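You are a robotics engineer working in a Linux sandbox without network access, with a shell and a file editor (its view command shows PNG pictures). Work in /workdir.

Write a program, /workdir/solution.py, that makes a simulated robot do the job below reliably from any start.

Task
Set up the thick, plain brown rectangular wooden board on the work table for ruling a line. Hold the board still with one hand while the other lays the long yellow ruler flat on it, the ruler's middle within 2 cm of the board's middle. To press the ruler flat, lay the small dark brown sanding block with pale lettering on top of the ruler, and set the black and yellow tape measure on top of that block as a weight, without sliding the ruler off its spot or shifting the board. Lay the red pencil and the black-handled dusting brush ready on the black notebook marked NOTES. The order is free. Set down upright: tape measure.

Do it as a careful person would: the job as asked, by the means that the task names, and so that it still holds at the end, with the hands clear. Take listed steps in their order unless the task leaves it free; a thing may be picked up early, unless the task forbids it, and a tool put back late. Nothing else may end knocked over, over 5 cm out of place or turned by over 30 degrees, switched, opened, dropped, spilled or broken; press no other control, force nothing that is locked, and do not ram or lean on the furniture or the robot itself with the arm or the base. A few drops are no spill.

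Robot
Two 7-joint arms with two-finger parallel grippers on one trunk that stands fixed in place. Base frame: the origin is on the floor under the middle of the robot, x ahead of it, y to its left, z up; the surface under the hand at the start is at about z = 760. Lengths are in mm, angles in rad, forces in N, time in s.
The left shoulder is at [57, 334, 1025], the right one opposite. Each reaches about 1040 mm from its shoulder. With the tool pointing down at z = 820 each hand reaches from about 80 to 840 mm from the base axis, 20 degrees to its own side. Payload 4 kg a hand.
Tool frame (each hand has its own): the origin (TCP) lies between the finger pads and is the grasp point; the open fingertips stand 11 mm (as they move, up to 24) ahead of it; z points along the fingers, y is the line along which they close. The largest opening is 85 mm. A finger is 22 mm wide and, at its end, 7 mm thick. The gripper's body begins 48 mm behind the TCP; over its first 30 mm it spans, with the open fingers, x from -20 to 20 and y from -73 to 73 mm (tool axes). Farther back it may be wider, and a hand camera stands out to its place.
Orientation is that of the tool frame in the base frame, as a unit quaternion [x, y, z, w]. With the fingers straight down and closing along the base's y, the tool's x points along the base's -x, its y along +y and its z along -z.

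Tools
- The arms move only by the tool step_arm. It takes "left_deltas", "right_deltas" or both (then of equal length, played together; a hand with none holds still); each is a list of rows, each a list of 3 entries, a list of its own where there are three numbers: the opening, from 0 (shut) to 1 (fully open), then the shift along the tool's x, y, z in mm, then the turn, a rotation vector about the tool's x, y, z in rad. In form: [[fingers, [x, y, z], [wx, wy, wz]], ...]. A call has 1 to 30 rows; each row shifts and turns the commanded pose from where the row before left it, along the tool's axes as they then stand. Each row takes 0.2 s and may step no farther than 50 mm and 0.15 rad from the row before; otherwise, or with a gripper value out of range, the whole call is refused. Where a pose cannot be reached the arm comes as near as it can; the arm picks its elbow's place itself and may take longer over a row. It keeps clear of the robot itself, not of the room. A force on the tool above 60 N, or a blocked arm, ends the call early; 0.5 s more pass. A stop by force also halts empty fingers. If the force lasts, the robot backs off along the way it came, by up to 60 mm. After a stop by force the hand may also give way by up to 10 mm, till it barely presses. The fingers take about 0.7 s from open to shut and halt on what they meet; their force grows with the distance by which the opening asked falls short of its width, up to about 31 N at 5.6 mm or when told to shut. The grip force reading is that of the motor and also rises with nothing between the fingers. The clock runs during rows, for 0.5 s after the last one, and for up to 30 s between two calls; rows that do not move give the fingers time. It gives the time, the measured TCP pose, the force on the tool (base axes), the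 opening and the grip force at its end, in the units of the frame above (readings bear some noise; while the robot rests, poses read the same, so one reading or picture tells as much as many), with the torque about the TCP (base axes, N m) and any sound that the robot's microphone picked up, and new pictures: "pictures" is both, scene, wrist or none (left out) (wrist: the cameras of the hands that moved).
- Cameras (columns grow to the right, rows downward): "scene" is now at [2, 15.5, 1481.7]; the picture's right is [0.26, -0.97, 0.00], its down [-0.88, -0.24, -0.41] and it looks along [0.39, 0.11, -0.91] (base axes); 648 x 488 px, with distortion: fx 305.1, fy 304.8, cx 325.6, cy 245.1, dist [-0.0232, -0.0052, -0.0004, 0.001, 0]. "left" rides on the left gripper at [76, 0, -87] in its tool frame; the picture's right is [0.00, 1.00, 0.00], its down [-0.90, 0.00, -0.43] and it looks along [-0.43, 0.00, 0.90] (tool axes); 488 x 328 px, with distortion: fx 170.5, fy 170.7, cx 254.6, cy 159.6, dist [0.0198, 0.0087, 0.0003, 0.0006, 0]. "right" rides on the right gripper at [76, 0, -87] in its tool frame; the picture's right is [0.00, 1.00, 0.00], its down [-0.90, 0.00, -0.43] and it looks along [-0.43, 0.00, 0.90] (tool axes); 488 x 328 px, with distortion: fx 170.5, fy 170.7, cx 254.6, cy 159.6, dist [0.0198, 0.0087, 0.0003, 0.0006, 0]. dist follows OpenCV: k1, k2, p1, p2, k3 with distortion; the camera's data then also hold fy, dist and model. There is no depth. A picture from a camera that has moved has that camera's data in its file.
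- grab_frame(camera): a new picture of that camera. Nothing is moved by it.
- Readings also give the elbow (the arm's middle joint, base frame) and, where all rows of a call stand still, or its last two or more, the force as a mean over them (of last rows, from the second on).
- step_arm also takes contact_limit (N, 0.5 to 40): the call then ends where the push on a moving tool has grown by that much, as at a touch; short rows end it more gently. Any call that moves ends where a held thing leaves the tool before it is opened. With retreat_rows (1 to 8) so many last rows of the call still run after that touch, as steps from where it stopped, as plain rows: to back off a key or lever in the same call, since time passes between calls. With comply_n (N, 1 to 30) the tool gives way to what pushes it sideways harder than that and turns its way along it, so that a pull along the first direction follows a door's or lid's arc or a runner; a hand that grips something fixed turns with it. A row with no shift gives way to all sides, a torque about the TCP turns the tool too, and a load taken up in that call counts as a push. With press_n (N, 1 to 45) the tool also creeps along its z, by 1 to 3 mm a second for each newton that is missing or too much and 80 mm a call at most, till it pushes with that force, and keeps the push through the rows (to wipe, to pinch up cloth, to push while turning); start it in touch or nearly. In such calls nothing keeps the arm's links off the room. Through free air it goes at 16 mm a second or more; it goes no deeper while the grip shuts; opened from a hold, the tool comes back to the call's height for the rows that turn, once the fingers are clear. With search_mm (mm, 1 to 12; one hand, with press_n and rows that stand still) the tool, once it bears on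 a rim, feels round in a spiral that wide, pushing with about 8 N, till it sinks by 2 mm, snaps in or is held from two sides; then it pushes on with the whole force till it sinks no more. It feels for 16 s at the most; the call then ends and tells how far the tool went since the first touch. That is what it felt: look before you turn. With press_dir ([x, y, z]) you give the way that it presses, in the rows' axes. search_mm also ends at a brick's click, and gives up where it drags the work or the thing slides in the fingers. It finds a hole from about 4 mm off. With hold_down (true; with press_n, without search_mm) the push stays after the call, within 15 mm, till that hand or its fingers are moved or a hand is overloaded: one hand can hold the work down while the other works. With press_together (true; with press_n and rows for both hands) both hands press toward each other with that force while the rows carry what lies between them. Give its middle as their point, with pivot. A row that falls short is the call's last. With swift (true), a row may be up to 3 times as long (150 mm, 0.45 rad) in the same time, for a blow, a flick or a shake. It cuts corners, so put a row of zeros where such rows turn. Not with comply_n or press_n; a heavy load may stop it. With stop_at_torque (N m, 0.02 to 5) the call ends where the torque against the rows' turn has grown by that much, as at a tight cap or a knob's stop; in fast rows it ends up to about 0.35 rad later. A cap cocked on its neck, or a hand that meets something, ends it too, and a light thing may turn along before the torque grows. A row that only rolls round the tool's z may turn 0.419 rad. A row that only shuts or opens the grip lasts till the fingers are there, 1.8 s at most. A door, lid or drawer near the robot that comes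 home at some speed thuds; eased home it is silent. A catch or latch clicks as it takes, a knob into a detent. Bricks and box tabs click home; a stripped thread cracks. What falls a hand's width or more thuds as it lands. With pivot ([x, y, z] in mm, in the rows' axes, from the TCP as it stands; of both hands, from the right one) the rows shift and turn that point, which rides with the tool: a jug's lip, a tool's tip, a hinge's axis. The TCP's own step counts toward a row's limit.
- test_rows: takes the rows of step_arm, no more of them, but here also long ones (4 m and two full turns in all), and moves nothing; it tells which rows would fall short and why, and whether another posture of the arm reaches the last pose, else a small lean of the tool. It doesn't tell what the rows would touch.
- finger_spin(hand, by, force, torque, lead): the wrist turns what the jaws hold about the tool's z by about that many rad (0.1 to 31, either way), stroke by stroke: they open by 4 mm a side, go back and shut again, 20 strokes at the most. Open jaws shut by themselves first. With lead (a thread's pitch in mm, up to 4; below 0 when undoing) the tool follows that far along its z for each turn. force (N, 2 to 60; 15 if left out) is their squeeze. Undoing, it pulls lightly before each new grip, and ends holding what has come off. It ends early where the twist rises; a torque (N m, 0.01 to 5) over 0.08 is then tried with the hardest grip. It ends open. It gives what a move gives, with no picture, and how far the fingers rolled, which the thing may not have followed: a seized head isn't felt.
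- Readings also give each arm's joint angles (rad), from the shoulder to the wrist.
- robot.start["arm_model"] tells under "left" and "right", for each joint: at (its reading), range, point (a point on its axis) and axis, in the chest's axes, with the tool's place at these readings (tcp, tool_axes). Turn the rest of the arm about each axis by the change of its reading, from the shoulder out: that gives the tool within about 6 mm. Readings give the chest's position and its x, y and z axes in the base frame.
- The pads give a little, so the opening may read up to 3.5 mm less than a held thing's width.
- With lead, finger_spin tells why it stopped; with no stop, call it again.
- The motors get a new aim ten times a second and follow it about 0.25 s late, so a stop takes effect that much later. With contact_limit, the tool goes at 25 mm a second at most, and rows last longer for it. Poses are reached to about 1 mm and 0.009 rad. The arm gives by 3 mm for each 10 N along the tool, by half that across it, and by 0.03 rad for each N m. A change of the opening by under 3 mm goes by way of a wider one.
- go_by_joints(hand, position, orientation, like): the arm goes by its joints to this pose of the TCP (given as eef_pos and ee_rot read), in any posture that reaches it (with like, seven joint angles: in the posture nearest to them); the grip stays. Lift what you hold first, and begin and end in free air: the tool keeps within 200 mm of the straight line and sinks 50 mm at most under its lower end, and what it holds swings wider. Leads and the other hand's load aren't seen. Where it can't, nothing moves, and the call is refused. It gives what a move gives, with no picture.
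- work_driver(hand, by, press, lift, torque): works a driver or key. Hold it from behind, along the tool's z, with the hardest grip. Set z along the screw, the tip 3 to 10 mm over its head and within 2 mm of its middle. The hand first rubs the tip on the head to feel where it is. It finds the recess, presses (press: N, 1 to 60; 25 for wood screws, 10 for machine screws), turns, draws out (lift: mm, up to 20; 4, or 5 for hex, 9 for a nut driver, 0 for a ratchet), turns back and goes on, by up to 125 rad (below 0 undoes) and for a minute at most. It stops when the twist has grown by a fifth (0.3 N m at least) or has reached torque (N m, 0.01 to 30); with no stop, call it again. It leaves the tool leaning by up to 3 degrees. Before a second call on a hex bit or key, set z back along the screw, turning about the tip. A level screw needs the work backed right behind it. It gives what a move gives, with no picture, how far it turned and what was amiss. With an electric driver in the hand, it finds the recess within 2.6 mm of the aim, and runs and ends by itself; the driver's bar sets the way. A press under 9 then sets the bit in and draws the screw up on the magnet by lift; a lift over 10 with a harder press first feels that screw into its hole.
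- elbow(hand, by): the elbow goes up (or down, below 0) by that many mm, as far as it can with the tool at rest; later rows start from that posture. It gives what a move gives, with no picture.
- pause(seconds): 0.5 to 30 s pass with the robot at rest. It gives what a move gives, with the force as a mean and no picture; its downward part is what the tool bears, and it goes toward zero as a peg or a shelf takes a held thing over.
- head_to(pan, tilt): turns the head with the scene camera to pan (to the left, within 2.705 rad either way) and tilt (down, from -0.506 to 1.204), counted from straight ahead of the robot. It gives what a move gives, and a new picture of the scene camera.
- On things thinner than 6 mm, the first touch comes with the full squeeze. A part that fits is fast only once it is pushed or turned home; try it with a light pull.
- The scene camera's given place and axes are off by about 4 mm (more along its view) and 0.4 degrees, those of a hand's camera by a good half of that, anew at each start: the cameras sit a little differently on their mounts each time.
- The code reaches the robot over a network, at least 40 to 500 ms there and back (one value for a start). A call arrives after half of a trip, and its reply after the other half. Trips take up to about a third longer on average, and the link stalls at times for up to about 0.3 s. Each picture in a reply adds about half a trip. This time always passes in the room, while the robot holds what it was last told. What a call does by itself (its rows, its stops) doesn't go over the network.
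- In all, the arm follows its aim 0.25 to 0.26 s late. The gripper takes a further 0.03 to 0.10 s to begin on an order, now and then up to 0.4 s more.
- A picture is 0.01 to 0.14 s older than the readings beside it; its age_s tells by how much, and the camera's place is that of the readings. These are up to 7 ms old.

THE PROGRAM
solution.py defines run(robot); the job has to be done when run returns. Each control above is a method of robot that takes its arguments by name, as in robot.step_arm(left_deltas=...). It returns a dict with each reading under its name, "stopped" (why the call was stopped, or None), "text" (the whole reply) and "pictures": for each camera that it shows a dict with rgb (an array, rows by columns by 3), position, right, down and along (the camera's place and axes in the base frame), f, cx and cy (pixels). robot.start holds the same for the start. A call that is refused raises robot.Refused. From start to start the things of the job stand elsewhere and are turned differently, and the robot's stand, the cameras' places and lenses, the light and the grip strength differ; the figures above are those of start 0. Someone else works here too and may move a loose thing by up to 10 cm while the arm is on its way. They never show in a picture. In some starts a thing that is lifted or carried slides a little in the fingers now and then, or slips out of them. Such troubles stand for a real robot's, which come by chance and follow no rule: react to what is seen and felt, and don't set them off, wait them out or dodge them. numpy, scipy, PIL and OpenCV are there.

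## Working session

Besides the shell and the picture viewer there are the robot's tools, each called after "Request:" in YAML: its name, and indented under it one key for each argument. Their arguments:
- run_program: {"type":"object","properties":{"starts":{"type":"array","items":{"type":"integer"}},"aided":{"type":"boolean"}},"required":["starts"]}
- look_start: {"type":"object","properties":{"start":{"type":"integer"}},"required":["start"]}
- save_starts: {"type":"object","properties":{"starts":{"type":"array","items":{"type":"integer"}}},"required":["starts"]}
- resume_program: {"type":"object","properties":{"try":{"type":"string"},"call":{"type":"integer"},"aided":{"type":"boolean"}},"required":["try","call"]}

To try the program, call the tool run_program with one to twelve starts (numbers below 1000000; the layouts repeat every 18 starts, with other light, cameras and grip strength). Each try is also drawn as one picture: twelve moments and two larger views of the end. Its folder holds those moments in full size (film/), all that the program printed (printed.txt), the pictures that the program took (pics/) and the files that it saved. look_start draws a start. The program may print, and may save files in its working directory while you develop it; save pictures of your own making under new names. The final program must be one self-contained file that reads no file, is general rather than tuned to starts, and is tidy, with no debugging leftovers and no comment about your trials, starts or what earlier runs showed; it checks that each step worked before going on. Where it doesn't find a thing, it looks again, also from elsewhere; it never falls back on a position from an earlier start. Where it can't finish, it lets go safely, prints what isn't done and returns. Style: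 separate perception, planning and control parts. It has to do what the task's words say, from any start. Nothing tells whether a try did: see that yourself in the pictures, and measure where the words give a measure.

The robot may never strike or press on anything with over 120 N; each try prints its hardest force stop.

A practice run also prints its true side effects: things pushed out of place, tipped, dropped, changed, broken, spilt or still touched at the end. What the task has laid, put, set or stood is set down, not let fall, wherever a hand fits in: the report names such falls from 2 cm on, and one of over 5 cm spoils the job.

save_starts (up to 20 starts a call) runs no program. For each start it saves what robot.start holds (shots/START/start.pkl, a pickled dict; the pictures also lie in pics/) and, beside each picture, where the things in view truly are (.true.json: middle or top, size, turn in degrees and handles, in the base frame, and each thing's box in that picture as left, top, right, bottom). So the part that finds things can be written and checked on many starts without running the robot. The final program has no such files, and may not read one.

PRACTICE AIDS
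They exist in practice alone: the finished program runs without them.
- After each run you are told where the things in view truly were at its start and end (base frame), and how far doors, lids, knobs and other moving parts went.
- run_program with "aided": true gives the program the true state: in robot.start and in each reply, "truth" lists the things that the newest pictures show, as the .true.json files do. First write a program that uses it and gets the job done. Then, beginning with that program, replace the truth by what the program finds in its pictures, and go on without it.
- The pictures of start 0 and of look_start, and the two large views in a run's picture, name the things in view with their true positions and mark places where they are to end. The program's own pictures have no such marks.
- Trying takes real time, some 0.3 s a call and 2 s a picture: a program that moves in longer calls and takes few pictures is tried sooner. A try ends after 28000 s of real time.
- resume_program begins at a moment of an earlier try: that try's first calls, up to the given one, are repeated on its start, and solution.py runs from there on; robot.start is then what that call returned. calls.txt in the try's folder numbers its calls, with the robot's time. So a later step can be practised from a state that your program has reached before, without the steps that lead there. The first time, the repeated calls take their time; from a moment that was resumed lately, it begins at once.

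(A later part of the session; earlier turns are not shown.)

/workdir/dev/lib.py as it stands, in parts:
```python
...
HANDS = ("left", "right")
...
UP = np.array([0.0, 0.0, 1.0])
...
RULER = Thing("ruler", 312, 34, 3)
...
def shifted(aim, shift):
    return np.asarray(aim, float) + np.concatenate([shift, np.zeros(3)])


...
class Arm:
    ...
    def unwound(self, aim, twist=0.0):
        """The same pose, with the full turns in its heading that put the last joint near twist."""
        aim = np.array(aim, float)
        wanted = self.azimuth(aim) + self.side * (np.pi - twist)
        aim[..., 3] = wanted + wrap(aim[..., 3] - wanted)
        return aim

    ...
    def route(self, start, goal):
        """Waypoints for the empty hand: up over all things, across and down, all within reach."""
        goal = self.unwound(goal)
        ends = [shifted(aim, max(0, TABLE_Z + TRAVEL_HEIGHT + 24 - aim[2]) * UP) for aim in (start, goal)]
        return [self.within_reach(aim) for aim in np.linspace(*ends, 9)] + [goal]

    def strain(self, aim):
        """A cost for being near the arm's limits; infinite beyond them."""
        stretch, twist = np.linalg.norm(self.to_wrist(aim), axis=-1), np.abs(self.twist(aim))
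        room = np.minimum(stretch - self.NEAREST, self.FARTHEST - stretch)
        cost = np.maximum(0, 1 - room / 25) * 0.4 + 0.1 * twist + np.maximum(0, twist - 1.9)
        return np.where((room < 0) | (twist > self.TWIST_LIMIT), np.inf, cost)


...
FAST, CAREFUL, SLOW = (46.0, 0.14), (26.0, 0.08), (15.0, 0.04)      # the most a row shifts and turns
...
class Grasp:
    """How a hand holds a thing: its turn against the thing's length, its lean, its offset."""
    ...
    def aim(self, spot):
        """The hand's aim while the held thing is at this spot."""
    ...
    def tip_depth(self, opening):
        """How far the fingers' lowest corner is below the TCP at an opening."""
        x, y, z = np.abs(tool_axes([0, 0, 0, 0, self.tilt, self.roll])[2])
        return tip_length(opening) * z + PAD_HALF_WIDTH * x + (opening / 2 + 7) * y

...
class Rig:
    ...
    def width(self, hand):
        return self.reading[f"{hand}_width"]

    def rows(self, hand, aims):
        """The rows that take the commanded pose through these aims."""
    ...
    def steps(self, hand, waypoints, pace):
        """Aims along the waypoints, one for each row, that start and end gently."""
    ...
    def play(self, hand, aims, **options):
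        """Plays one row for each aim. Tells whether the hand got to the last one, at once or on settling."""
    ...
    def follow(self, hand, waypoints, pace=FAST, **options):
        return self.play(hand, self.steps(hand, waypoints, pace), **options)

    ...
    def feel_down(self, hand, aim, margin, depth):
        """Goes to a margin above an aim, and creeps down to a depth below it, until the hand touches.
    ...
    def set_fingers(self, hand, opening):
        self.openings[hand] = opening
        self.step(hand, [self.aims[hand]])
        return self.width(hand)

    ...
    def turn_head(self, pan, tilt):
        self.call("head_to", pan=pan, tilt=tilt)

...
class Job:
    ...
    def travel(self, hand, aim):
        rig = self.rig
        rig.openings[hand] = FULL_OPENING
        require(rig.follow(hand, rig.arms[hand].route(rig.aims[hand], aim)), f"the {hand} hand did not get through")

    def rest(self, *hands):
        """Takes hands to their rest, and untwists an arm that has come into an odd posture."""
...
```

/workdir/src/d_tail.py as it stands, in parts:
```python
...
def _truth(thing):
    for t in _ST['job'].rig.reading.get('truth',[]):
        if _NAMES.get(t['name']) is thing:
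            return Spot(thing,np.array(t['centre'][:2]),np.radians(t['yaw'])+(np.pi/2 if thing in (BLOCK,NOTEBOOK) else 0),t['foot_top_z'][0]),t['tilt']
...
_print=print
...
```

```bash
cd /workdir && head -150 runs/012_start0/log.txt | cut -c1-210
```

```text
[  16.8 #6] pic 0 scene
[  16.8 #6]   any  board [309. 145.] 96 z760 sc 0.93 seen 1.00 fit 0.93 ERR [-7.4  0.9] 1 dz 0 tilt 0
[  16.8 #6]   any  notebo [ 366. -148.] 152 z760 sc 0.93 seen 1.00 fit 0.93 ERR [ 0.7 -9.7] 1 dz 0 tilt 0
[  16.8 #6]   any  ruler [224. 501.] 90 z760 sc 0.87 seen 0.79 fit 1.04 ERR [-6.6 -1.7] 0 dz 0 tilt 0
[  16.8 #6]   any  sandin [ 785. -266.] 2 z760 sc 0.96 seen 1.00 fit 0.96 ERR [ 0.6 14.3] -2 dz 0 tilt 0
[  16.8 #6]   any  tape m [366. 341.] 241 z760 sc 0.91 seen 1.00 fit 0.91 ERR [-2.6 -2.7] -8 dz 0 tilt 1
[  16.8 #6]   any  pencil [401.   4.] 11 z760 sc 0.98 seen 1.00 fit 0.98 ERR [ 0.2 -7.7] -0 dz 0 tilt 0
[  16.8 #6]   any  dustin [647. 167.] 345 z760 sc 0.97 seen 1.00 fit 0.97 ERR [-2.6  9.9] 0 dz 1 tilt 1
[  16.8 #6] PLAN pencil 0.3 left [3.14 0.   0.   0.  ] to [ 379. -124.] 332 773.0 hold None
[  37.5 #8] pic 1 left
[  37.5 #8]   near pencil [397.  -5.] 11 z760 sc 0.97 seen 0.95 fit 1.01 ERR [5.8 0. ] -0 dz 0 tilt 0
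[  40.6 #10] pic 2 left
[  40.6 #10]   near pencil [398.  -5.] 11 z760 sc 0.94 seen 0.91 fit 1.01 ERR [ 5.2 -0.2] -0 dz 0 tilt 0
[  46.8 #12] touch left 0.1 [0.08 0.9  0.   0.   0.  ]
[  49.1 #14] fingers left 0 -> 7.4 30.8
[  49.1 #14] path 160 top 30
[  52.5 #16] pic 3 left
[  52.5 #16]   inhand [4.6 0.1] -0.1 tilt 0
[  52.5 #16]   near notebo [ 362. -152.] 150 z760 sc 0.68 seen 0.55 fit 0.96 ERR [ 2.4 -3.9] -1 dz 0 tilt 0
[  58.3 #18] touch left 0.4 [-0.39 -0.34 -0.   -0.   -0.  ]
[  59.6 #19] fingers left 24 -> 24.0 0.1
[  62.7 #22] pic 4 left
[  62.7 #22]   near notebo [ 366. -155.] 151 z760 sc 0.84 seen 0.91 fit 0.89 ERR [-3.1 -3.5] 0 dz 0 tilt 0
[  62.7 #22]   near pencil [ 373. -129.] 149 z773 sc 1.00 seen 1.00 fit 1.00 ERR [6.9 0.5] 0 dz 0 tilt 0
[  62.7 #22] PLAN dusting brush 0.1 left [3.14 0.   0.   0.  ] to [ 353. -179.] 331 773.0 hold None
[  68.2 #24] pic 5 left
[  68.2 #24]   near dustin [644. 159.] 344 z760 sc 0.99 seen 1.00 fit 0.99 ERR [-3.7  1.1] -1 dz 1 tilt 1
[  71.2 #26] pic 6 left
[  71.2 #26]   near dustin [644. 159.] 345 z760 sc 0.92 seen 1.00 fit 0.92 ERR [-3.7  0.7] -0 dz 1 tilt 1
[  78.2 #28] touch left 1.2 [-0.09 -0.69 -0.01  0.    0.  ]
[  80.5 #30] fingers left 0 -> 18.0 31.3
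[  80.5 #30] path 550 top 77
[  86.5 #32] pic 7 left
[  86.5 #32]   inhand [ 4.2 -0.3] -2.9 tilt 0
[  86.5 #32]   near notebo [ 362. -153.] 152 z760 sc 0.67 seen 0.51 fit 0.99 ERR [ 2.2 -3.5] 1 dz 0 tilt 0
[  92.0 #34] touch left 2.1 [-0.96  0.36  0.01 -0.   -0.  ]
[  93.2 #35] fingers left 36 -> 35.9 0.2
[  96.2 #38] pic 8 left
[  96.2 #38]   near notebo [ 364. -155.] 150 z760 sc 0.82 seen 0.83 fit 0.93 ERR [-0.7 -2.5] -1 dz 0 tilt 0
[  96.2 #38]   near pencil [ 372. -129.] 150 z773 sc 1.00 seen 1.00 fit 1.00 ERR [7.3 1.5] 1 dz 0 tilt 0
[  96.2 #38]   near dustin [ 349. -176.] 332 z773 sc 0.90 seen 1.00 fit 0.90 ERR [-3.1  1.1] 0 dz 3 tilt 1
[  96.2 #38] CANNOT right [371.68  63.21 816.18  -3.67   0.6    0.  ]
[  96.2 #38] CANNOT right [371.68  63.21 816.18  -3.67   0.6    0.  ]
[  96.2 #38] CANNOT right [366.68  58.21 813.93  -2.62   0.    -0.6 ]
[  96.2 #38] CANNOT right [366.68  58.21 813.93  -2.62   0.    -0.6 ]
[  96.2 #38] CANNOT right [281.09  49.79 816.18  -4.19   0.6    0.  ]
[  96.2 #38] CANNOT right [371.68  63.21 813.93  -2.09   0.    -0.6 ]
[  96.2 #38] CANNOT right [368.96  64.78 816.58  -3.67   0.45   0.  ]
[  96.2 #38] CANNOT right [274.26  47.96 813.93  -3.14   0.    -0.6 ]
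[  96.2 #38] CANNOT right [281.09  49.79 813.93  -2.62   0.    -0.6 ]
[  96.2 #38] PLAN ruler 2.6 left [ 0.   -0.16  0.    0.  ] to [309. 145.] 111 790.0 hold [262.43  54.79 813.93   5.24   0.     0.6 ]
[ 117.6 #41] pic 9 right
[ 117.6 #41]   near board [306. 138.] 95 z760 sc 0.96 seen 0.98 fit 0.98 ERR [-0.7 -2.6] 0 dz 0 tilt 0
[ 125.4 #44] touch right -1.9 [-0.79 -0.62 -0.01 -0.01 -0.  ]
[ 129.0 #46] bearing 9.88
[ 129.0 #47] pic 10 right
[ 129.0 #47]   near board [307. 132.] 96 z760 sc 0.70 seen 0.56 fit 0.99 ERR [ 5.5 -2.1] 1 dz 0 tilt 0
[ 135.5 #49] pic 11 left
[ 135.5 #49]   near ruler [226. 496.] 90 z760 sc 0.96 seen 0.97 fit 0.99 ERR [-1.6  0.2] 0 dz 0 tilt 0
[ 138.0 #51] pic 12 left
[ 138.0 #51]   near ruler [226. 500.] 90 z760 sc 0.79 seen 0.68 fit 1.02 ERR [-5.6  0.5] -0 dz 0 tilt 0
[ 143.2 #53] touch left -0.0 [-0.67  0.27  0.   -0.   -0.  ]
[ 145.6 #55] fingers left 0 -> 33.9 31.4
[ 145.6 #55] path 440 top 61
[ 148.9 #56] STOP step_arm stopped in row 11 (left hand): the held thing left the tool; the commanded pose is now the measured one
[ 148.9 #56] MISSED left [-27.78 290.99 -14.49  -0.36   0.    -0.  ] [-0.77  0.37 -0.22  2.4  -0.13  0.47  2.25]
[ 150.2 #57] fingers left 44 -> 44.2 0.3
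[ 150.2 #57] PRINT Setback: the ruler slipped out of the fingers.
[ 153.4 #59] FIND ruler
[ 161.7 #62] pic 13 left
[ 161.7 #62]   near ruler [249. 474.] 91 z760 sc 0.94 seen 1.00 fit 0.94 ERR [-0.3 -0. ] 1 dz 0 tilt 0
[ 161.7 #62] PLAN ruler 1.5 left [3.14 0.16 0.   0.  ] to [307. 132.] 96 790.0 hold [369.83  50.15 816.18   2.62   0.6    0.  ]
[ 174.2 #66] pic 14 right
[ 174.2 #66]   near board [314. 139.] 96 z760 sc 0.91 seen 0.88 fit 1.01 ERR [-0.2  4.6] 1 dz 0 tilt 0
[ 182.6 #70] touch right -0.2 [ 0.3  -0.07 -0.    0.01 -0.  ]
[ 186.2 #72] bearing 10.08
[ 186.2 #73] pic 15 right
[ 186.2 #73]   near board [313. 138.] 98 z760 sc 0.68 seen 0.57 fit 0.92 ERR [0.5 3.6] 3 dz 0 tilt 0
[ 189.1 #75] pic 16 left
[ 189.1 #75]   near ruler [248. 473.] 90 z760 sc 0.95 seen 0.93 fit 1.00 ERR [ 0.6 -0.8] 0 dz 0 tilt 0
[ 191.6 #77] pic 17 left
[ 191.6 #77]   near ruler [248. 478.] 90 z760 sc 0.85 seen 0.76 fit 1.05 ERR [-4.  -0.6] 0 dz 0 tilt 0
[ 196.7 #79] touch left 0.1 [-0.63 -0.88 -0.    0.   -0.  ]
[ 199.0 #81] fingers left 0 -> 34.0 30.7
[ 199.0 #81] path 385 top 61
[ 201.6 #82] STOP step_arm stopped in row 8 (left hand): the held thing left the tool; the commanded pose is now the measured one
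[ 201.6 #82] MISSED left [-27.53 294.13 -13.49  -0.14  -0.    -0.  ] [-0.63  0.36 -0.03  2.38 -0.25  0.5  -0.76]
[ 203.0 #83] fingers left 44 -> 43.5 0.2
[ 203.0 #83] PRINT Setback: the ruler slipped out of the fingers.
[ 206.0 #85] FIND ruler
[ 212.9 #88] pic 18 left
[ 212.9 #88]   near ruler [257. 470.] 90 z760 sc 0.88 seen 0.81 fit 1.04 ERR [-0.9  0.1] 0 dz 0 tilt 0
[ 212.9 #88] PLAN ruler 1.6 left [3.14 0.16 0.   0.  ] to [313. 138.] 98 790.0 hold [378.3   57.91 816.18   2.62   0.6    0.  ]
[ 223.2 #91] MISSED right [-1.67 -0.6  -6.78 -0.   -0.    0.01] [ 0.11  0.95 -0.79  1.03  0.07  1.56 -1.25]
[ 223.2 #91] PRINT Setback: the right hand did not get through.
[ 223.2 #91] PLAN ruler 1.6 left [3.14 0.16 0.   0.  ] to [313. 138.] 98 790.0 hold [378.3   57.91 816.18   2.62   0.6    0.  ]
[ 225.9 #93] pic 19 right
[ 225.9 #93]   near board [314. 138.] 97 z760 sc 0.91 seen 0.86 fit 1.02 ERR [0.4 4.6] 2 dz 0 tilt 0
[ 233.3 #96] touch right -0.6 [ 0.47  0.48 -0.    0.    0.  ]
[ 236.9 #98] bearing 10.05
[ 236.9 #99] pic 20 right
[ 236.9 #99]   near board [316. 137.] 100 z760 sc 0.67 seen 0.55 fit 0.93 ERR [1.5 6.7] 5 dz 0 tilt 0
[ 239.9 #101] pic 21 left
[ 239.9 #101]   near ruler [257. 468.] 90 z760 sc 0.95 seen 0.93 fit 1.01 ERR [ 1.2 -0.3] 0 dz 0 tilt 0
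[ 242.2 #103] pic 22 left
[ 242.2 #103]   near ruler [257. 473.] 90 z760 sc 0.84 seen 0.74 fit 1.05 ERR [-3.9 -0.2] 0 dz 0 tilt 0
[ 247.3 #105] touch left -0.0 [ 0.39  0.96  0.   -0.   -0.  ]
[ 249.5 #107] fingers left 0 -> 33.8 31.3
[ 249.5 #107] path 385 top 92
[ 252.6 #108] STOP step_arm stopped in row 10 (left hand): the held thing left the tool; the commanded pose is now the measured one
[ 252.6 #108] MISSED left [-33.85 254.75  -1.89  -0.16   0.     0.  ] [-0.37  0.29  0.14  2.44 -0.37  0.53 -0.74]
[ 253.9 #109] fingers left 44 -> 44.0 0.1
[ 253.9 #109] PRINT Setback: the ruler slipped out of the fingers.
[ 257.0 #111] FIND ruler
[ 264.0 #114] pic 23 left
[ 264.0 #114]   near ruler [272. 448.] 91 z760 sc 0.86 seen 0.78 fit 1.04 ERR [-1.1  0.4] -0 dz 0 tilt 0
[ 264.0 #114] PLAN ruler 1.7 left [3.14 0.16 0.   0.  ] to [316. 137.] 100 790.0 hold [383.41  58.54 816.18   2.62   0.6    0.  ]
[ 273.6 #117] pic 24 right
[ 273.6 #117]   near board [314. 138.] 96 z760 sc 0.92 seen 0.87 fit 1.02 ERR [0.4 5. ] 1 dz 0 tilt 0
[ 280.9 #120] touch right -0.3 [ 0.55  0.03 -0.   -0.   -0.  ]
[ 284.5 #122] bearing 9.94
[ 284.5 #123] pic 25 right
[ 284.5 #123]   near board [316. 137.] 98 z760 sc 0.68 seen 0.58 fit 0.92 ERR [1.8 7.3] 3 dz 0 tilt 0
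[ 287.5 #125] pic 26 left
[ 287.5 #125]   near ruler [272. 446.] 90 z760 sc 0.96 seen 0.93 fit 1.01 ERR [1.1 0.3] -1 dz 0 tilt 0
[ 289.9 #127] pic 27 left
[ 289.9 #127]   near ruler [272. 451.] 91 z760 sc 0.85 seen 0.76 fit 1.05 ERR [-4.3  0.4] -0 dz 0 tilt 0
[ 295.1 #129] touch left -0.1 [-0.34 -0.49 -0.01 -0.    0.  ]
[ 297.8 #131] fingers left 0 -> 33.9 30.3
[ 297.8 #131] path 345 top 61
[ 300.9 #132] STOP step_arm stopped in row 10 (left hand): the held thing left the tool; the commanded pose is now the measured one
[ 300.9 #132] MISSED left [-24.89 234.77   0.61  -0.13  -0.    -0.  ] [-0.12  0.29  0.32  2.44 -0.46  0.55 -0.74]
[ 302.3 #133] fingers left 44 -> 44.7 0.0
[ 302.3 #133] PRINT Setback: the ruler slipped out of the fingers.
[ 306.3 #135] FIND ruler
[ 313.3 #138] pic 28 left
[ 313.3 #138]   near ruler [275. 418.] 91 z760 sc 0.88 seen 0.81 fit 1.03 ERR [-1.3  0.1] -0 dz 0 tilt 0
[ 313.3 #138] CANNOT right [316.86 133.6  813.69  -1.44  -0.4    0.  ]
[ 313.3 #138] CANNOT right [317.   132.53 813.69  -1.44  -0.48   0.  ]
[ 313.3 #138] CANNOT right [317.42 134.43 813.52  -1.18  -0.32   0.  ]
[ 313.3 #138] CANNOT right [317.68 133.82 813.69  -1.18  -0.4    0.  ]
[ 313.3 #138] CANNOT right [318.09 132.82 813.69  -1.18  -0.48   0.  ]
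[ 313.3 #138] CANNOT right [317.5  134.26 813.19  -1.18  -0.24   0.  ]
[ 313.3 #138] CANNOT right [318.09 132.82 813.69  -1.18  -0.48   0.  ]
[ 313.3 #138] CANNOT right [316.77 134.26 813.52  -1.44  -0.32   0.  ]
[ 313.3 #138] CANNOT right [316.86 133.6  813.69  -1.44  -0.4    0.  ]
[ 313.3 #138] CANNOT right [317.42 134.43 813.52  -1.18  -0.32   0.  ]
[ 313.3 #138] CANNOT right [317.68 133.82 813.69  -1.18  -0.4    0.  ]
[ 313.3 #138] CANNOT right [318.09 132.82 813.69  -1.18  -0.48   0.  ]
[ 313.3 #138] CANNOT right [317.   132.53 813.69  -1.44  -0.48   0.  ]
```

```bash
cd /workdir && tail -n +151 runs/012_start0/log.txt | grep -v CANNOT | cut -c1-170 | head -90; grep -c CANNOT runs/012_start0/log.txt; grep -h -E "pick ruler|LOST|lifted|inhand ruler|put ruler" runs/00[456]*/printed.txt | grep -A4 "pick ruler" | cut -c1-140 | head -60
```

```text
[ 313.3 #138] PLAN ruler 2.4 left [3.14 0.24 0.   0.  ] to [466. 137.] 90 760.0 hold None
[ 325.3 #140] pic 29 left
[ 325.3 #140]   near ruler [275. 416.] 90 z760 sc 0.95 seen 0.93 fit 1.00 ERR [ 0.6 -0.2] -1 dz 0 tilt 0
[ 327.9 #142] pic 30 left
[ 327.9 #142]   near ruler [275. 421.] 91 z760 sc 0.85 seen 0.76 fit 1.05 ERR [-3.6 -0.1] -0 dz 0 tilt 0
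[ 333.3 #144] touch left 0.2 [-0.07  0.49  0.   -0.    0.  ]
[ 335.6 #146] fingers left 0 -> 34.0 30.1
[ 335.6 #146] path 380 top 92
[ 349.4 #150] touch left 1.6 [-0.03 -0.09 -0.   -0.    0.  ]
[ 350.5 #151] fingers left 44 -> 44.3 0.0
[ 353.8 #154] pic 31 left
[ 353.8 #154]   near ruler [466. 136.] 89 z760 sc 0.96 seen 0.93 fit 1.01 ERR [1.4 0.3] -1 dz -1 tilt 0
[ 353.8 #154] PLAN ruler 2.3 left [ 0.   -0.08  0.    0.  ] to [316. 137.] 113 790.0 hold [272.54  45.01 813.93   5.24   0.     0.6 ]
[ 367.9 #157] pic 32 right
[ 367.9 #157]   near board [306. 138.] 95 z760 sc 0.93 seen 0.98 fit 0.95 ERR [-0.1 -2.7] 0 dz 0 tilt 0
[ 377.6 #161] touch right -1.9 [-0.42  0.68 -0.01 -0.01 -0.  ]
[ 381.2 #163] bearing 10.03
[ 381.2 #164] pic 33 right
[ 381.2 #164]   near board [307. 133.] 96 z760 sc 0.69 seen 0.53 fit 1.00 ERR [ 5.3 -2.2] 1 dz 0 tilt 0
[ 387.5 #166] pic 34 left
[ 387.5 #166]   near ruler [466. 138.] 90 z760 sc 1.00 seen 1.00 fit 1.00 ERR [-1.2  0.3] -0 dz -1 tilt 0
[ 390.1 #168] pic 35 left
[ 390.1 #168]   near ruler [467. 148.] 89 z760 sc 0.79 seen 0.66 fit 1.06 ERR [-10.5   0.6] -1 dz -1 tilt 0
[ 395.6 #170] touch left 1.6 [ 0.48 -0.26 -0.    0.   -0.  ]
[ 398.1 #172] fingers left 0 -> 6.6 3.0
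[ 400.4 #173] fingers left 44 -> 44.1 0.1
[ 400.4 #173] PRINT Setback: the fingers did not close on the ruler.
[ 403.4 #175] FIND ruler
[ 411.8 #178] pic 36 left
[ 411.8 #178]   near ruler [464. 140.] 91 z760 sc 0.97 seen 1.00 fit 0.97 ERR [-2.6 -0. ] -0 dz -1 tilt 0
[ 411.8 #178] PLAN ruler 4.4 left [0.   0.16 0.   0.  ] to [307. 133.] 96 790.0 hold [242.   207.27 816.18   0.     0.6    0.  ]
[ 431.9 #181] SHORT hed as far as the arm can: row 10 (row 10: the arm would meet the robot's body; short by 10.0 mm and 0.052 rad) right joints allow a turn about the to
[ 432.9 #182] MISSED right [  20.62 -166.97   15.02   -0.84   -0.12   -0.01] [-1.44 -0.5  -2.84  1.54  0.22  1.44  0.83]
[ 432.9 #182] PRINT Setback: the right hand did not get through.
[ 432.9 #182] PLAN ruler 3.5 right [ 3.14 -0.16  0.    0.  ] to [307. 133.] 96 790.0 hold [347.96 228.68 816.18   4.19   0.6    0.  ]
[ 441.3 #183] POSTURE right [-2.13  0.49 -1.64  1.76  0.49  1.44 -0.59]
[ 449.9 #186] pic 37 left
[ 449.9 #186]   near board [312. 139.] 95 z760 sc 0.88 seen 1.00 fit 0.88 ERR [-1.2  3.2] 0 dz 0 tilt 0
[ 457.3 #189] touch left -0.3 [ 0.83  1.07 -0.   -0.   -0.  ]
[ 460.9 #191] bearing 10.05
[ 460.9 #192] pic 38 left
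[ 460.9 #192]   near board [313. 140.] 94 z760 sc 0.68 seen 0.51 fit 1.02 ERR [-1.9  3.7] -1 dz 0 tilt 0
[ 466.6 #194] pic 39 right
[ 466.6 #194]   near ruler [463. 138.] 91 z760 sc 1.00 seen 1.00 fit 1.00 ERR [-1.3 -1.4] -0 dz -1 tilt 0
[ 469.2 #196] pic 40 right
[ 469.2 #196]   near ruler [463. 149.] 91 z760 sc 0.77 seen 0.62 fit 1.07 ERR [-12.2  -0.7] -0 dz -1 tilt 0
[ 474.9 #198] touch right 0.4 [-0.49 -0.24  0.   -0.    0.  ]
[ 477.4 #200] fingers right 0 -> 34.1 29.7
[ 477.4 #200] path 330 top 55
[ 482.3 #201] STOP step_arm stopped in row 19 (right hand): the held thing left the tool; the commanded pose is now the measured one
[ 482.3 #201] MISSED right [  0.54 -89.37   1.91  -0.01  -0.     0.  ] [ 0.35  0.71 -0.84  1.89  0.69  0.7   0.08]
[ 484.1 #202] fingers right 44 -> 44.6 0.0
[ 484.1 #202] PRINT Setback: the ruler slipped out of the fingers.
[ 487.2 #204] FIND ruler
[ 493.1 #207] pic 41 right
[ 493.1 #207]   near ruler [355.  41.] 91 z790 sc 0.82 seen 1.00 fit 0.82 ERR [-3.5 -0.6] 1 dz 10 tilt 3
[ 493.1 #207] PLAN ruler 2.0 right [  3.14  -0.08   0.   -20.  ] to [313. 140.] 109 790.0 hold [357.15 234.63 816.18   4.19   0.6    0.  ]
[ 503.8 #210] pic 42 left
[ 503.8 #210]   near board [313. 139.] 95 z760 sc 0.79 seen 0.76 fit 0.94 ERR [-1.1  4. ] 0 dz 0 tilt 0
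[ 511.2 #213] touch left -0.5 [-0.17  0.66  0.01 -0.01 -0.  ]
[ 514.8 #215] bearing 10.43
[ 514.8 #216] pic 43 left
[ 514.8 #216]   near board [325. 141.] 95 z760 sc 0.64 seen 0.47 fit 0.94 ERR [-1.3 15.9] -0 dz 0 tilt 0
[ 514.8 #216] PRINT Setback: the board has moved.
[ 517.9 #217] PLAN ruler 2.0 right [  3.14  -0.08   0.   -20.  ] to [325. 141.] 110 790.0 hold [367.61 235.9  816.18   4.19   0.6    0.  ]
[ 521.2 #219] pic 44 left
[ 521.2 #219]   near board [314. 139.] 97 z760 sc 0.77 seen 0.71 fit 0.95 ERR [-0.2  4.6] 2 dz 0 tilt 0
[ 528.8 #222] touch left -0.3 [-0.04  0.83  0.    0.   -0.  ]
[ 532.4 #224] bearing 10.6
[ 532.4 #225] pic 45 left
[ 532.4 #225]   near board [326. 139.] 96 z760 sc 0.63 seen 0.47 fit 0.93 ERR [ 0.2 16.6] 1 dz 0 tilt 0
[ 532.4 #225] PRINT Setback: the board has moved.
[ 534.7 #226] PLAN ruler 2.0 right [  3.14  -0.08   0.   -20.  ] to [326. 139.] 111 790.0 hold [367.34 234.91 816.18   4.19   0.6    0.  ]
[ 537.9 #228] pic 46 left
[ 537.9 #228]   near board [314. 139.] 96 z760 sc 0.76 seen 0.72 fit 0.94 ERR [-0.2  4.6] 1 dz 0 tilt 0
[ 545.4 #231] touch left -0.3 [-0.01  0.13 -0.   -0.   -0.01]
[ 549.0 #233] bearing 10.84
[ 549.0 #234] pic 47 left
[ 549.0 #234]   near board [326. 140.] 95 z760 sc 0.65 seen 0.48 fit 0.96 ERR [-0.5 17.1] 0 dz 0 tilt 0
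[ 549.0 #234] PRINT Setback: the board has moved.
[ 551.4 #235] PLAN ruler 2.0 right [  3.14  -0.08   0.   -20.  ] to [326. 140.] 110 790.0 hold [368.65 235.27 816.18   4.19   0.6    0.  ]
[ 554.7 #237] pic 48 left
[ 554.7 #237]   near board [313. 139.] 96 z760 sc 0.77 seen 0.73 fit 0.94 ERR [-0.6  4.3] 1 dz 0 tilt 0
[ 562.3 #240] touch left -0.4 [ 1.68  0.15 -0.01  0.   -0.  ]
[ 565.9 #242] bearing 9.94
[ 565.9 #243] pic 49 left
[ 565.9 #243]   near board [326. 140.] 95 z760 sc 0.65 seen 0.48 fit 0.96 ERR [-0.5 17.5] 0 dz 0 tilt 0
[ 565.9 #243] PRINT Setback: the board has moved.
[ 568.3 #244] PLAN ruler 2.0 right [  3.14  -0.08   0.   -20.  ] to [326. 140.] 110 790.0 hold [368.98 235.35 816.18   4.19   0.6    0.  ]
[ 571.5 #246] pic 50 left
38
[80.0] pick ruler 0.73 left [0.   0.16 0.   0.  ] plan s 0.1
[94.5]    inhand ruler [-0.4 -0.2] -0.5 tilt 0 w 34.2
[97.1] lifted True 34.2 None
[97.1]    inhand ruler [-0.7  0.5] 0.1 tilt 0 w 34.2
[103.0]    inhand ruler [0.  0.3] -0.6 tilt 0 w 34.2
--
[121.8] pick ruler 2.31 right [0.   0.16 0.   0.  ] plan s 0.2
[140.1]    inhand ruler [0.1 0.5] -0.3 tilt 180 w 33.9
[142.3] lifted True 33.9 None
[142.3]    inhand ruler [ 0.2 -0.3] -0.7 tilt 180 w 33.9
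[146.7]    inhand ruler [ 0.2 -0.5] -0.1 tilt 180 w 33.9
--
[164.0] pick ruler 2.27 left [3.14 0.16 0.   0.  ] plan s 0.2
[183.3]    inhand ruler [-0.1  0.3] -0.3 tilt 0 w 33.8
[185.9] lifted False 0.1 stopped in row 6 (left hand): the held thing left the tool; the commanded pose is now the measured one
[185.9]    inhand ruler [-9.8  4.1] -121.0 tilt 0 w 0.1
[188.1] pick ruler 2.28 left [3.14 0.16 0.   0.  ] plan s 0.2
[199.5]    inhand ruler [0.  0.3] 0.2 tilt 0 w 34.1
[201.9] lifted True 34.1 None
[201.9]    inhand ruler [-0.4  0.2] -0.6 tilt 0 w 34.1
[207.8]    inhand ruler [-0.4  0.3] -0.3 tilt 0 w 34.1
--
[95.2] pick ruler 0.85 left [ 0.   -0.48  0.    0.  ] plan s 0.1
[112.1]    inhand ruler [0.1 0.4] -0.4 tilt 0 w 34.0
[114.6] lifted True 34.0 None
[114.6]    inhand ruler [ 0.1 -0.6] -1.2 tilt 0 w 34.0
[120.8]    inhand ruler [-0.  -0.3] -0.2 tilt 0 w 34.0
--
[90.2] pick ruler 0.73 left [0.   0.16 0.   0.  ] plan s 0.1
[106.2]    inhand ruler [ 0.1 -0.2] -0.7 tilt 0 w 34.0
[108.7] lifted True 34.0 None
[108.7]    inhand ruler [ 0.2 -0.2] -0.6 tilt 1 w 34.0
[115.2]    inhand ruler [ 0.1 -0.1] -0.4 tilt 1 w 34.0
--
[85.7] pick ruler 0.24 left [0. 0. 0. 0.] plan s 0.1
[98.5]    inhand ruler [ 0.1 -0.4] 0.0 tilt 0 w 33.8
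[100.5] lifted True 33.8 None
[100.5]    inhand ruler [-0.1  0.4] -0.2 tilt 0 w 33.8
[107.2]    inhand ruler [-0.   0.4] -0.8 tilt 0 w 33.8
--
[93.7] pick ruler 1.11 left [0. 0. 0. 0.] plan s 0.3
[103.8] pick ruler 1.12 left [0. 0. 0. 0.] plan s 0.3
[106.2] pick ruler 1.14 left [0. 0. 0. 0.] plan s 0.3
[117.0]    inhand ruler [ 1.  -1.6] -3.8 tilt 0 w 0.1
[118.4] lifted False 0.1 stopped in row 3 (left hand): the held thing left the tool; the commanded pose is now the measured one
[118.4]    inhand ruler [-0.  -1.5] -19.8 tilt 0 w 0.1
[119.7] LOST None 802.6 None
[121.4] pick ruler 1.14 left [0. 0. 0. 0.] plan s 0.2
[132.9]    inhand ruler [0.5 0.3] 0.2 tilt 0 w 33.9
[135.0] lifted True 33.9 None
[135.0]    inhand ruler [0.3 0.8] -0.3 tilt 0 w 33.9
[141.3]    inhand ruler [ 0.2 -0.2] -0.8 tilt 0 w 33.9
--
[85.2] pick ruler 0.23 left [0. 0. 0. 0.] plan s 0.1
[100.2]    inhand ruler [-0.  10.2] -3.8 tilt 0 w 0.0
[101.7] lifted False 0.0 stopped in row 3 (left hand): the held thing left the tool; the commanded pose is now the measured one
[101.7]    inhand ruler [1.6 9.9] -19.1 tilt 0 w 0.0
[103.2] LOST None 801.9 None
[105.1] pick ruler 0.23 left [0. 0. 0. 0.] plan s 0.1
[117.1]    inhand ruler [ 0.6 -0.2] -1.0 tilt 0 w 34.1
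```

```bash
cd /workdir && cat > src/x_ruler.py <<'E'

def run(robot):
    job=Job(robot); _ST['job']=job; _ST['n']=0; rig=job.rig; hand='left'; arm=rig.arms[hand]
    job.rest('right'); rig.turn_head(0.5,1.1)
    home=_truth(RULER)[0]; home=replace(home,xy=home.xy+[55,70],base=760.); first=True; out=[]
    for rep in range(3):
      for tilt,tips,ask in [(0.16,-2,0),(0,-2,0),(0.16,0.1,0),(0,0.1,0),(0.45,-2,0)]:
        spot=replace(_truth(RULER)[0],base=760.)
        g=Grasp(hand,RULER,0 if np.sin(spot.yaw)<0 else np.pi,tilt,0,0); aim=arm.unwound(g.aim(spot))
        if first: job.travel(hand,shifted(aim,40*UP)); first=False
        rig.openings[hand]=44
        rig.follow(hand,[shifted(aim,16*UP)])
        rise=g.tip_depth(34)-g.tip_depth(44)
        t=rig.feel_down(hand,shifted(aim,(2-rise)*UP),2,4)
        rig.play(hand,[shifted(rig.aims[hand],(tips+rise)*UP)])
        w=rig.set_fingers(hand,ask)
        a=shifted(arm.unwound(g.aim(home)),26*UP); t0=rig.reading['clock']
        b=a+[50,40,0,0.2,0,0]; c=a+[-10,60,15,-0.1,0,0]
        ok=rig.follow(hand,[shifted(aim,26*UP),a,b,c,a,b,c,a,b,c,a],SLOW) and rig.width(hand)>31
        out.append(f"{tilt},{tips}:{'HELD' if ok else 'lost'} {rig.reading['clock']-t0:.0f}s w{w:.0f}")
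        if ok: rig.feel_down(hand,shifted(a,-24*UP),3,4)
        rig.set_fingers(hand,44); rig.follow(hand,[shifted(rig.aims[hand],14*UP)])
      _print(' | '.join(out)); out=[]
E
cat dev/lib.py src/d_tail.py src/x_ruler.py > solution.py
```

```text
(no output)
```

Request:
run_program:
  starts: [0,4]
  aided: true

```text
start 0: the program ran to its end; ended at 320 s after 150 calls; force stops 0; side effects: none; picture: runs/013_start0/film.png
truly, at the start (base frame, mm): ruler middle [226.0, 494.0, 761.0], turned -90.0 degrees; mahogany blank middle [309.0, 138.0, 775.0], turned -85.0 degrees; sanding block middle [785.0, -280.0, 766.0], turned -86.0 degrees; tape measure middle [368.0, 338.0, 793.0], turned -111.0 degrees; pencil middle [403.0, -4.0, 764.0], turned -169.0 degrees; notebook middle [362.0, -157.0, 766.0], turned 61.0 degrees; dusting brush middle [647.0, 157.0, 771.0], turned -15.0 degrees; oil spray button middle [660.0, -150.0, 877.0], slid to -0.0 (shut 0.0, open 5.0); fretboard oil bottle middle [660.0, -150.0, 813.0], turned 175.0 degrees; microfibre cloth middle [591.0, -94.0, 778.0], its own corners [[521.0, -35.0, 793.0], [537.0, -167.0, 763.0], [678.0, -109.0, 777.0], [642.0, -43.0, 786.0]], 43% lying open; parts box lid middle [710.0, -138.0, 783.0], turned -84.0 degrees; small parts box middle [710.0, -138.0, 770.0], turned -84.0 degrees; wax block middle [738.0, -165.0, 770.0], turned -90.0 degrees; wrench case lid middle [620.0, 357.0, 765.0], turned to 180.0 degrees (shut 0.0, open 180.0); long hex key middle [635.0, 333.0, 766.0], turned -67.0 degrees; guitar pick middle [619.0, 363.0, 764.0], turned -85.0 degrees
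truly, at the end (base frame, mm): ruler middle [281.0, 564.0, 761.0], turned -90.0 degrees; mahogany blank middle [309.0, 138.0, 775.0], turned -85.0 degrees; sanding block middle [785.0, -280.0, 766.0], turned -86.0 degrees; tape measure middle [368.0, 338.0, 793.0], turned -111.0 degrees; pencil middle [403.0, -4.0, 764.0], turned -169.0 degrees; notebook middle [362.0, -157.0, 766.0], turned 61.0 degrees; dusting brush middle [647.0, 157.0, 771.0], turned -15.0 degrees; grey table runner middle [587.0, 520.0, 761.0], turned -93.0 degrees; winder chuck middle [604.0, 546.0, 785.0], turned to -0.0 degrees (shut 0.0, open 360.0); sanitiser lid middle [604.0, 474.0, 781.0], turned to -0.0 degrees (shut 0.0, open 100.0); sanitiser box middle [607.0, 474.0, 765.0], turned -90.0 degrees; sanitiser start button middle [632.0, 476.0, 787.0], slid to -0.0 (shut 0.0, open 1.0); string winder middle [676.0, 590.0, 784.0], turned 78.0 degrees; winder trigger middle [672.0, 581.0, 783.0], slid to -0.0 (shut 0.0, open 4.0); guitar pick middle [619.0, 363.0, 764.0], turned -85.0 degrees; wrench case lid middle [620.0, 357.0, 765.0], turned to 180.0 degrees (shut 0.0, open 180.0)
truly, parts that move: oil spray button slides from 0 (shut) to 5 (open) mm: -0 at the start, -0 to -0 on the way, -0 at the end; wrench case lid turns from 0 (shut) to 180 (open) degrees: 180 at the start, 180 to 180 on the way, 180 at the end; sanitiser lid turns from 0 (shut) to 100 (open) degrees: -0 at the start, -0 to -0 on the way, -0 at the end; sanitiser start button slides from 0 (shut) to 1 (open) mm: -0 at the start, -0 to -0 on the way, -0 at the end; winder chuck turns from 0 (shut) to 360 (open) degrees: -0 at the start, -0 to -0 on the way, -0 at the end; winder trigger slides from 0 (shut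) to 4 (open) mm: -0 at the start, -0 to -0 on the way, -0 at the end
0.16,-2:HELD 13s w34 | 0,-2:HELD 12s w34 | 0.16,0.1:lost 4s w34 | 0,0.1:HELD 13s w34 | 0.45,-2:HELD 12s w34
0.16,-2:lost 4s w34 | 0,-2:HELD 13s w34 | 0.16,0.1:lost 2s w34 | 0,0.1:lost 1s w0 | 0.45,-2:HELD 12s w34
0.16,-2:HELD 12s w34 | 0,-2:lost 2s w34 | 0.16,0.1:lost 3s w34 | 0,0.1:lost 10s w34 | 0.45,-2:HELD 12s w34

start 4: the program ran to its end; ended at 391 s after 169 calls; force stops 0; side effects: none; picture: runs/013_start4/film.png
truly, at the start (base frame, mm): ruler middle [289.0, 564.0, 761.0], turned -90.0 degrees; mahogany blank middle [269.0, 179.0, 775.0], turned 7.0 degrees; sanding block middle [785.0, -280.0, 766.0], turned -86.0 degrees; tape measure middle [395.0, 425.0, 793.0], turned -5.0 degrees; pencil middle [381.0, -37.0, 764.0], turned 94.0 degrees; notebook middle [258.0, -150.0, 766.0], turned 13.0 degrees; dusting brush middle [647.0, 157.0, 771.0], turned -15.0 degrees; oil spray button middle [661.0, -150.0, 877.0], slid to -0.0 (shut 0.0, open 5.0); microfibre cloth middle [591.0, -94.0, 778.0], its own corners [[521.0, -35.0, 793.0], [537.0, -167.0, 763.0], [679.0, -108.0, 777.0], [642.0, -43.0, 786.0]], 43% lying open; fretboard oil bottle middle [661.0, -150.0, 813.0], turned 175.0 degrees; winder chuck middle [604.0, 546.0, 785.0], turned to -0.0 degrees (shut 0.0, open 360.0); tuner power button middle [539.0, 943.0, 795.0], slid to -0.0 (shut 0.0, open 2.0); grey table runner middle [587.0, 520.0, 761.0], turned -93.0 degrees; bench tuner middle [510.0, 975.0, 777.0], turned -82.0 degrees; string winder middle [676.0, 590.0, 784.0], turned 78.0 degrees; sanitiser lid middle [603.0, 474.0, 781.0], turned to -0.0 degrees (shut 0.0, open 100.0)
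truly, at the end (base frame, mm): ruler middle [344.0, 634.0, 761.0], turned -89.0 degrees; mahogany blank middle [269.0, 179.0, 775.0], turned 7.0 degrees; sanding block middle [785.0, -280.0, 766.0], turned -86.0 degrees; tape measure middle [395.0, 425.0, 793.0], turned -5.0 degrees; pencil middle [381.0, -37.0, 764.0], turned 94.0 degrees; notebook middle [258.0, -150.0, 766.0], turned 13.0 degrees; dusting brush middle [647.0, 157.0, 771.0], turned -15.0 degrees; grey table runner middle [587.0, 520.0, 761.0], turned -93.0 degrees; winder chuck middle [604.0, 546.0, 785.0], turned to -0.0 degrees (shut 0.0, open 360.0); sanitiser lid middle [603.0, 474.0, 781.0], turned to -0.0 degrees (shut 0.0, open 100.0); sanitiser box middle [607.0, 474.0, 765.0], turned -90.0 degrees; string winder middle [676.0, 590.0, 784.0], turned 78.0 degrees; sanitiser start button middle [632.0, 476.0, 787.0], slid to -0.0 (shut 0.0, open 1.0); winder trigger middle [672.0, 581.0, 783.0], slid to -0.0 (shut 0.0, open 4.0); tuner power button middle [539.0, 943.0, 795.0], slid to -0.0 (shut 0.0, open 2.0); bench tuner middle [510.0, 975.0, 777.0], turned -82.0 degrees
truly, parts that move: oil spray button slides from 0 (shut) to 5 (open) mm: -0 at the start, -0 to -0 on the way, -0 at the end; winder chuck turns from 0 (shut) to 360 (open) degrees: -0 at the start, -0 to -0 on the way, -0 at the end; tuner power button slides from 0 (shut) to 2 (open) mm: -0 at the start, -0 to -0 on the way, -0 at the end; sanitiser lid turns from 0 (shut) to 100 (open) degrees: -0 at the start, -0 to -0 on the way, -0 at the end; winder trigger slides from 0 (shut) to 4 (open) mm: -0 at the start, -0 to -0 on the way, -0 at the end; sanitiser start button slides from 0 (shut) to 1 (open) mm: -0 at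 the start, -0 to -0 on the way, -0 at the end; wrench case lid turns from 0 (shut) to 180 (open) degrees: 180 at the start, 180 to 180 on the way, 180 at the end
0.16,-2:HELD 13s w34 | 0,-2:HELD 12s w34 | 0.16,0.1:HELD 12s w34 | 0,0.1:HELD 12s w34 | 0.45,-2:HELD 12s w34
0.16,-2:HELD 12s w34 | 0,-2:HELD 12s w34 | 0.16,0.1:HELD 12s w34 | 0,0.1:HELD 12s w34 | 0.45,-2:HELD 12s w34
0.16,-2:HELD 12s w34 | 0,-2:HELD 12s w34 | 0.16,0.1:HELD 12s w34 | 0,0.1:HELD 12s w34 | 0.45,-2:HELD 12s w34
```

```bash
cd /workdir && grep -H "^\[.*width" runs/00[4-6]*/printed.txt | awk '{print $1,$3,$NF}' | awk -F'[/ ]' '{a[$2]=a[$2]" "$NF} END{for(k in a)print k,a[k]}' | cut -c1-100; grep -H LOST runs/00[4-6]*/printed.txt | cut -c1-150; sed -i 's/for rep in range(3)/for rep in range(5)/; s/for tilt,tips,ask in .*/for tilt,tips,ask in [(0.16,-2,0),(0.16,-2,31.5),(0.3,-2,0),(0.45,-2,0),(0,-2,31.5),(0.16,-4,0)]:/; s/{tilt},{tips}:/{tilt},{tips},{ask}:/; s/w{w:.0f}/{gf}N/; s/        a=shifted(arm/        gf=rig.reading[hand+"_grasp_force"]; a=shifted(arm/' src/x_ruler.py; cat dev/lib.py src/d_tail.py src/x_ruler.py > solution.py
```

```text
005_start8  29.2 28.9 28.8 29.5 29.0 29.0 28.7 28.8
006_start0  30.7 31.0 30.3 30.7 30.9
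005_start0  30.7 31.2 31.2 30.3 30.9 30.6 30.9 30.4 31.0
006_start1  25.4 25.7 25.7 25.7 26.3
006_start2  22.8 22.7 12.8 22.7 22.6 23.2
006_start4  29.0 29.2 19.1 28.6 28.8 29.4 28.7 28.7 28.9
runs/005_start0/printed.txt:[118.0] LOST stopped in row 14 (left hand): the held thing left the tool; the commanded pose is now the measured one
runs/005_start0/printed.txt:[160.3] LOST stopped in row 10 (right hand): the held thing left the tool; the commanded pose is now the measured one
runs/006_start2/printed.txt:[119.7] LOST None 802.6 None
runs/006_start4/printed.txt:[103.2] LOST None 801.9 None
runs/006_start4/printed.txt:[152.4] LOST None 921.3 None
runs/006_start4/printed.txt:[201.0] LOST stopped in row 12 (left hand): the held thing left the tool; the commanded pose is now the measured one 936.4
runs/006_start4/printed.txt:[244.8] LOST stopped in row 8 (left hand): the held thing left the tool; the commanded pose is now the measured one 934.2 
```

Request:
run_program:
  starts: [0]
  aided: true

```text
start 0: the program ran to its end; ended at 684 s after 308 calls; force stops 0; side effects: none; picture: runs/014_start0/film.png
truly, at the start (base frame, mm): ruler middle [226.0, 494.0, 761.0], turned -90.0 degrees; mahogany blank middle [309.0, 138.0, 775.0], turned -85.0 degrees; sanding block middle [785.0, -280.0, 766.0], turned -86.0 degrees; tape measure middle [368.0, 338.0, 793.0], turned -111.0 degrees; pencil middle [403.0, -4.0, 764.0], turned -169.0 degrees; notebook middle [362.0, -157.0, 766.0], turned 61.0 degrees; dusting brush middle [647.0, 157.0, 771.0], turned -15.0 degrees; oil spray button middle [660.0, -150.0, 877.0], slid to -0.0 (shut 0.0, open 5.0); fretboard oil bottle middle [660.0, -150.0, 813.0], turned 175.0 degrees; microfibre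 cloth middle [591.0, -94.0, 778.0], its own corners [[521.0, -35.0, 793.0], [537.0, -167.0, 763.0], [678.0, -109.0, 777.0], [642.0, -43.0, 786.0]], 43% lying open; parts box lid middle [710.0, -138.0, 783.0], turned -84.0 degrees; small parts box middle [710.0, -138.0, 770.0], turned -84.0 degrees; wax block middle [738.0, -165.0, 770.0], turned -90.0 degrees; wrench case lid middle [620.0, 357.0, 765.0], turned to 180.0 degrees (shut 0.0, open 180.0); long hex key middle [635.0, 333.0, 766.0], turned -67.0 degrees; guitar pick middle [619.0, 363.0, 764.0], turned -85.0 degrees
truly, at the end (base frame, mm): ruler middle [283.0, 621.0, 761.0], turned -96.0 degrees; mahogany blank middle [309.0, 138.0, 775.0], turned -85.0 degrees; sanding block middle [785.0, -280.0, 766.0], turned -86.0 degrees; tape measure middle [368.0, 338.0, 793.0], turned -111.0 degrees; pencil middle [403.0, -4.0, 764.0], turned -169.0 degrees; notebook middle [362.0, -157.0, 766.0], turned 61.0 degrees; dusting brush middle [647.0, 157.0, 771.0], turned -15.0 degrees; grey table runner middle [587.0, 520.0, 761.0], turned -93.0 degrees; winder chuck middle [604.0, 546.0, 785.0], turned to -0.0 degrees (shut 0.0, open 360.0); sanitiser lid middle [604.0, 474.0, 781.0], turned to -0.0 degrees (shut 0.0, open 100.0); sanitiser box middle [607.0, 474.0, 765.0], turned -90.0 degrees; sanitiser start button middle [632.0, 476.0, 787.0], slid to -0.0 (shut 0.0, open 1.0); string winder middle [676.0, 590.0, 784.0], turned 78.0 degrees; winder trigger middle [672.0, 581.0, 783.0], slid to -0.0 (shut 0.0, open 4.0); guitar pick middle [619.0, 363.0, 764.0], turned -85.0 degrees; bench tuner middle [510.0, 975.0, 777.0], turned -82.0 degrees
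truly, parts that move: oil spray button slides from 0 (shut) to 5 (open) mm: -0 at the start, -0 to -0 on the way, -0 at the end; wrench case lid turns from 0 (shut) to 180 (open) degrees: 180 at the start, 180 to 180 on the way, 180 at the end; sanitiser lid turns from 0 (shut) to 100 (open) degrees: -0 at the start, -0 to -0 on the way, -0 at the end; sanitiser start button slides from 0 (shut) to 1 (open) mm: -0 at the start, -0 to -0 on the way, -0 at the end; winder chuck turns from 0 (shut) to 360 (open) degrees: -0 at the start, -0 to -0 on the way, -0 at the end; winder trigger slides from 0 (shut) to 4 (open) mm: -0 at the start, -0 to -0 on the way, -0 at the end
0.16,-2,0:lost 4s 29.7N | 0.16,-2,31.5:lost 9s 11.6N | 0.3,-2,0:lost 8s 31.0N | 0.45,-2,0:HELD 13s 29.2N | 0,-2,31.5:HELD 12s 10.6N | 0.16,-4,0:HELD 12s 28.9N
0.16,-2,0:HELD 12s 30.9N | 0.16,-2,31.5:HELD 12s 8.5N | 0.3,-2,0:HELD 12s 31.3N | 0.45,-2,0:lost 10s 29.7N | 0,-2,31.5:HELD 13s 8.3N | 0.16,-4,0:HELD 12s 30.3N
0.16,-2,0:HELD 12s 31.1N | 0.16,-2,31.5:HELD 13s 9.0N | 0.3,-2,0:lost 9s 30.8N | 0.45,-2,0:lost 3s 30.8N | 0,-2,31.5:HELD 12s 8.7N | 0.16,-4,0:lost 4s 30.6N
0.16,-2,0:HELD 13s 31.0N | 0.16,-2,31.5:HELD 12s 8.6N | 0.3,-2,0:HELD 12s 30.4N | 0.45,-2,0:lost 12s 30.8N | 0,-2,31.5:lost 3s 8.5N | 0.16,-4,0:HELD 13s 30.6N
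0.16,-2,0:HELD 12s 30.7N | 0.16,-2,31.5:HELD 12s 11.5N | 0.3,-2,0:HELD 12s 30.7N | 0.45,-2,0:lost 4s 31.2N | 0,-2,31.5:HELD 13s 8.8N | 0.16,-4,0:lost 12s 30.1N
```

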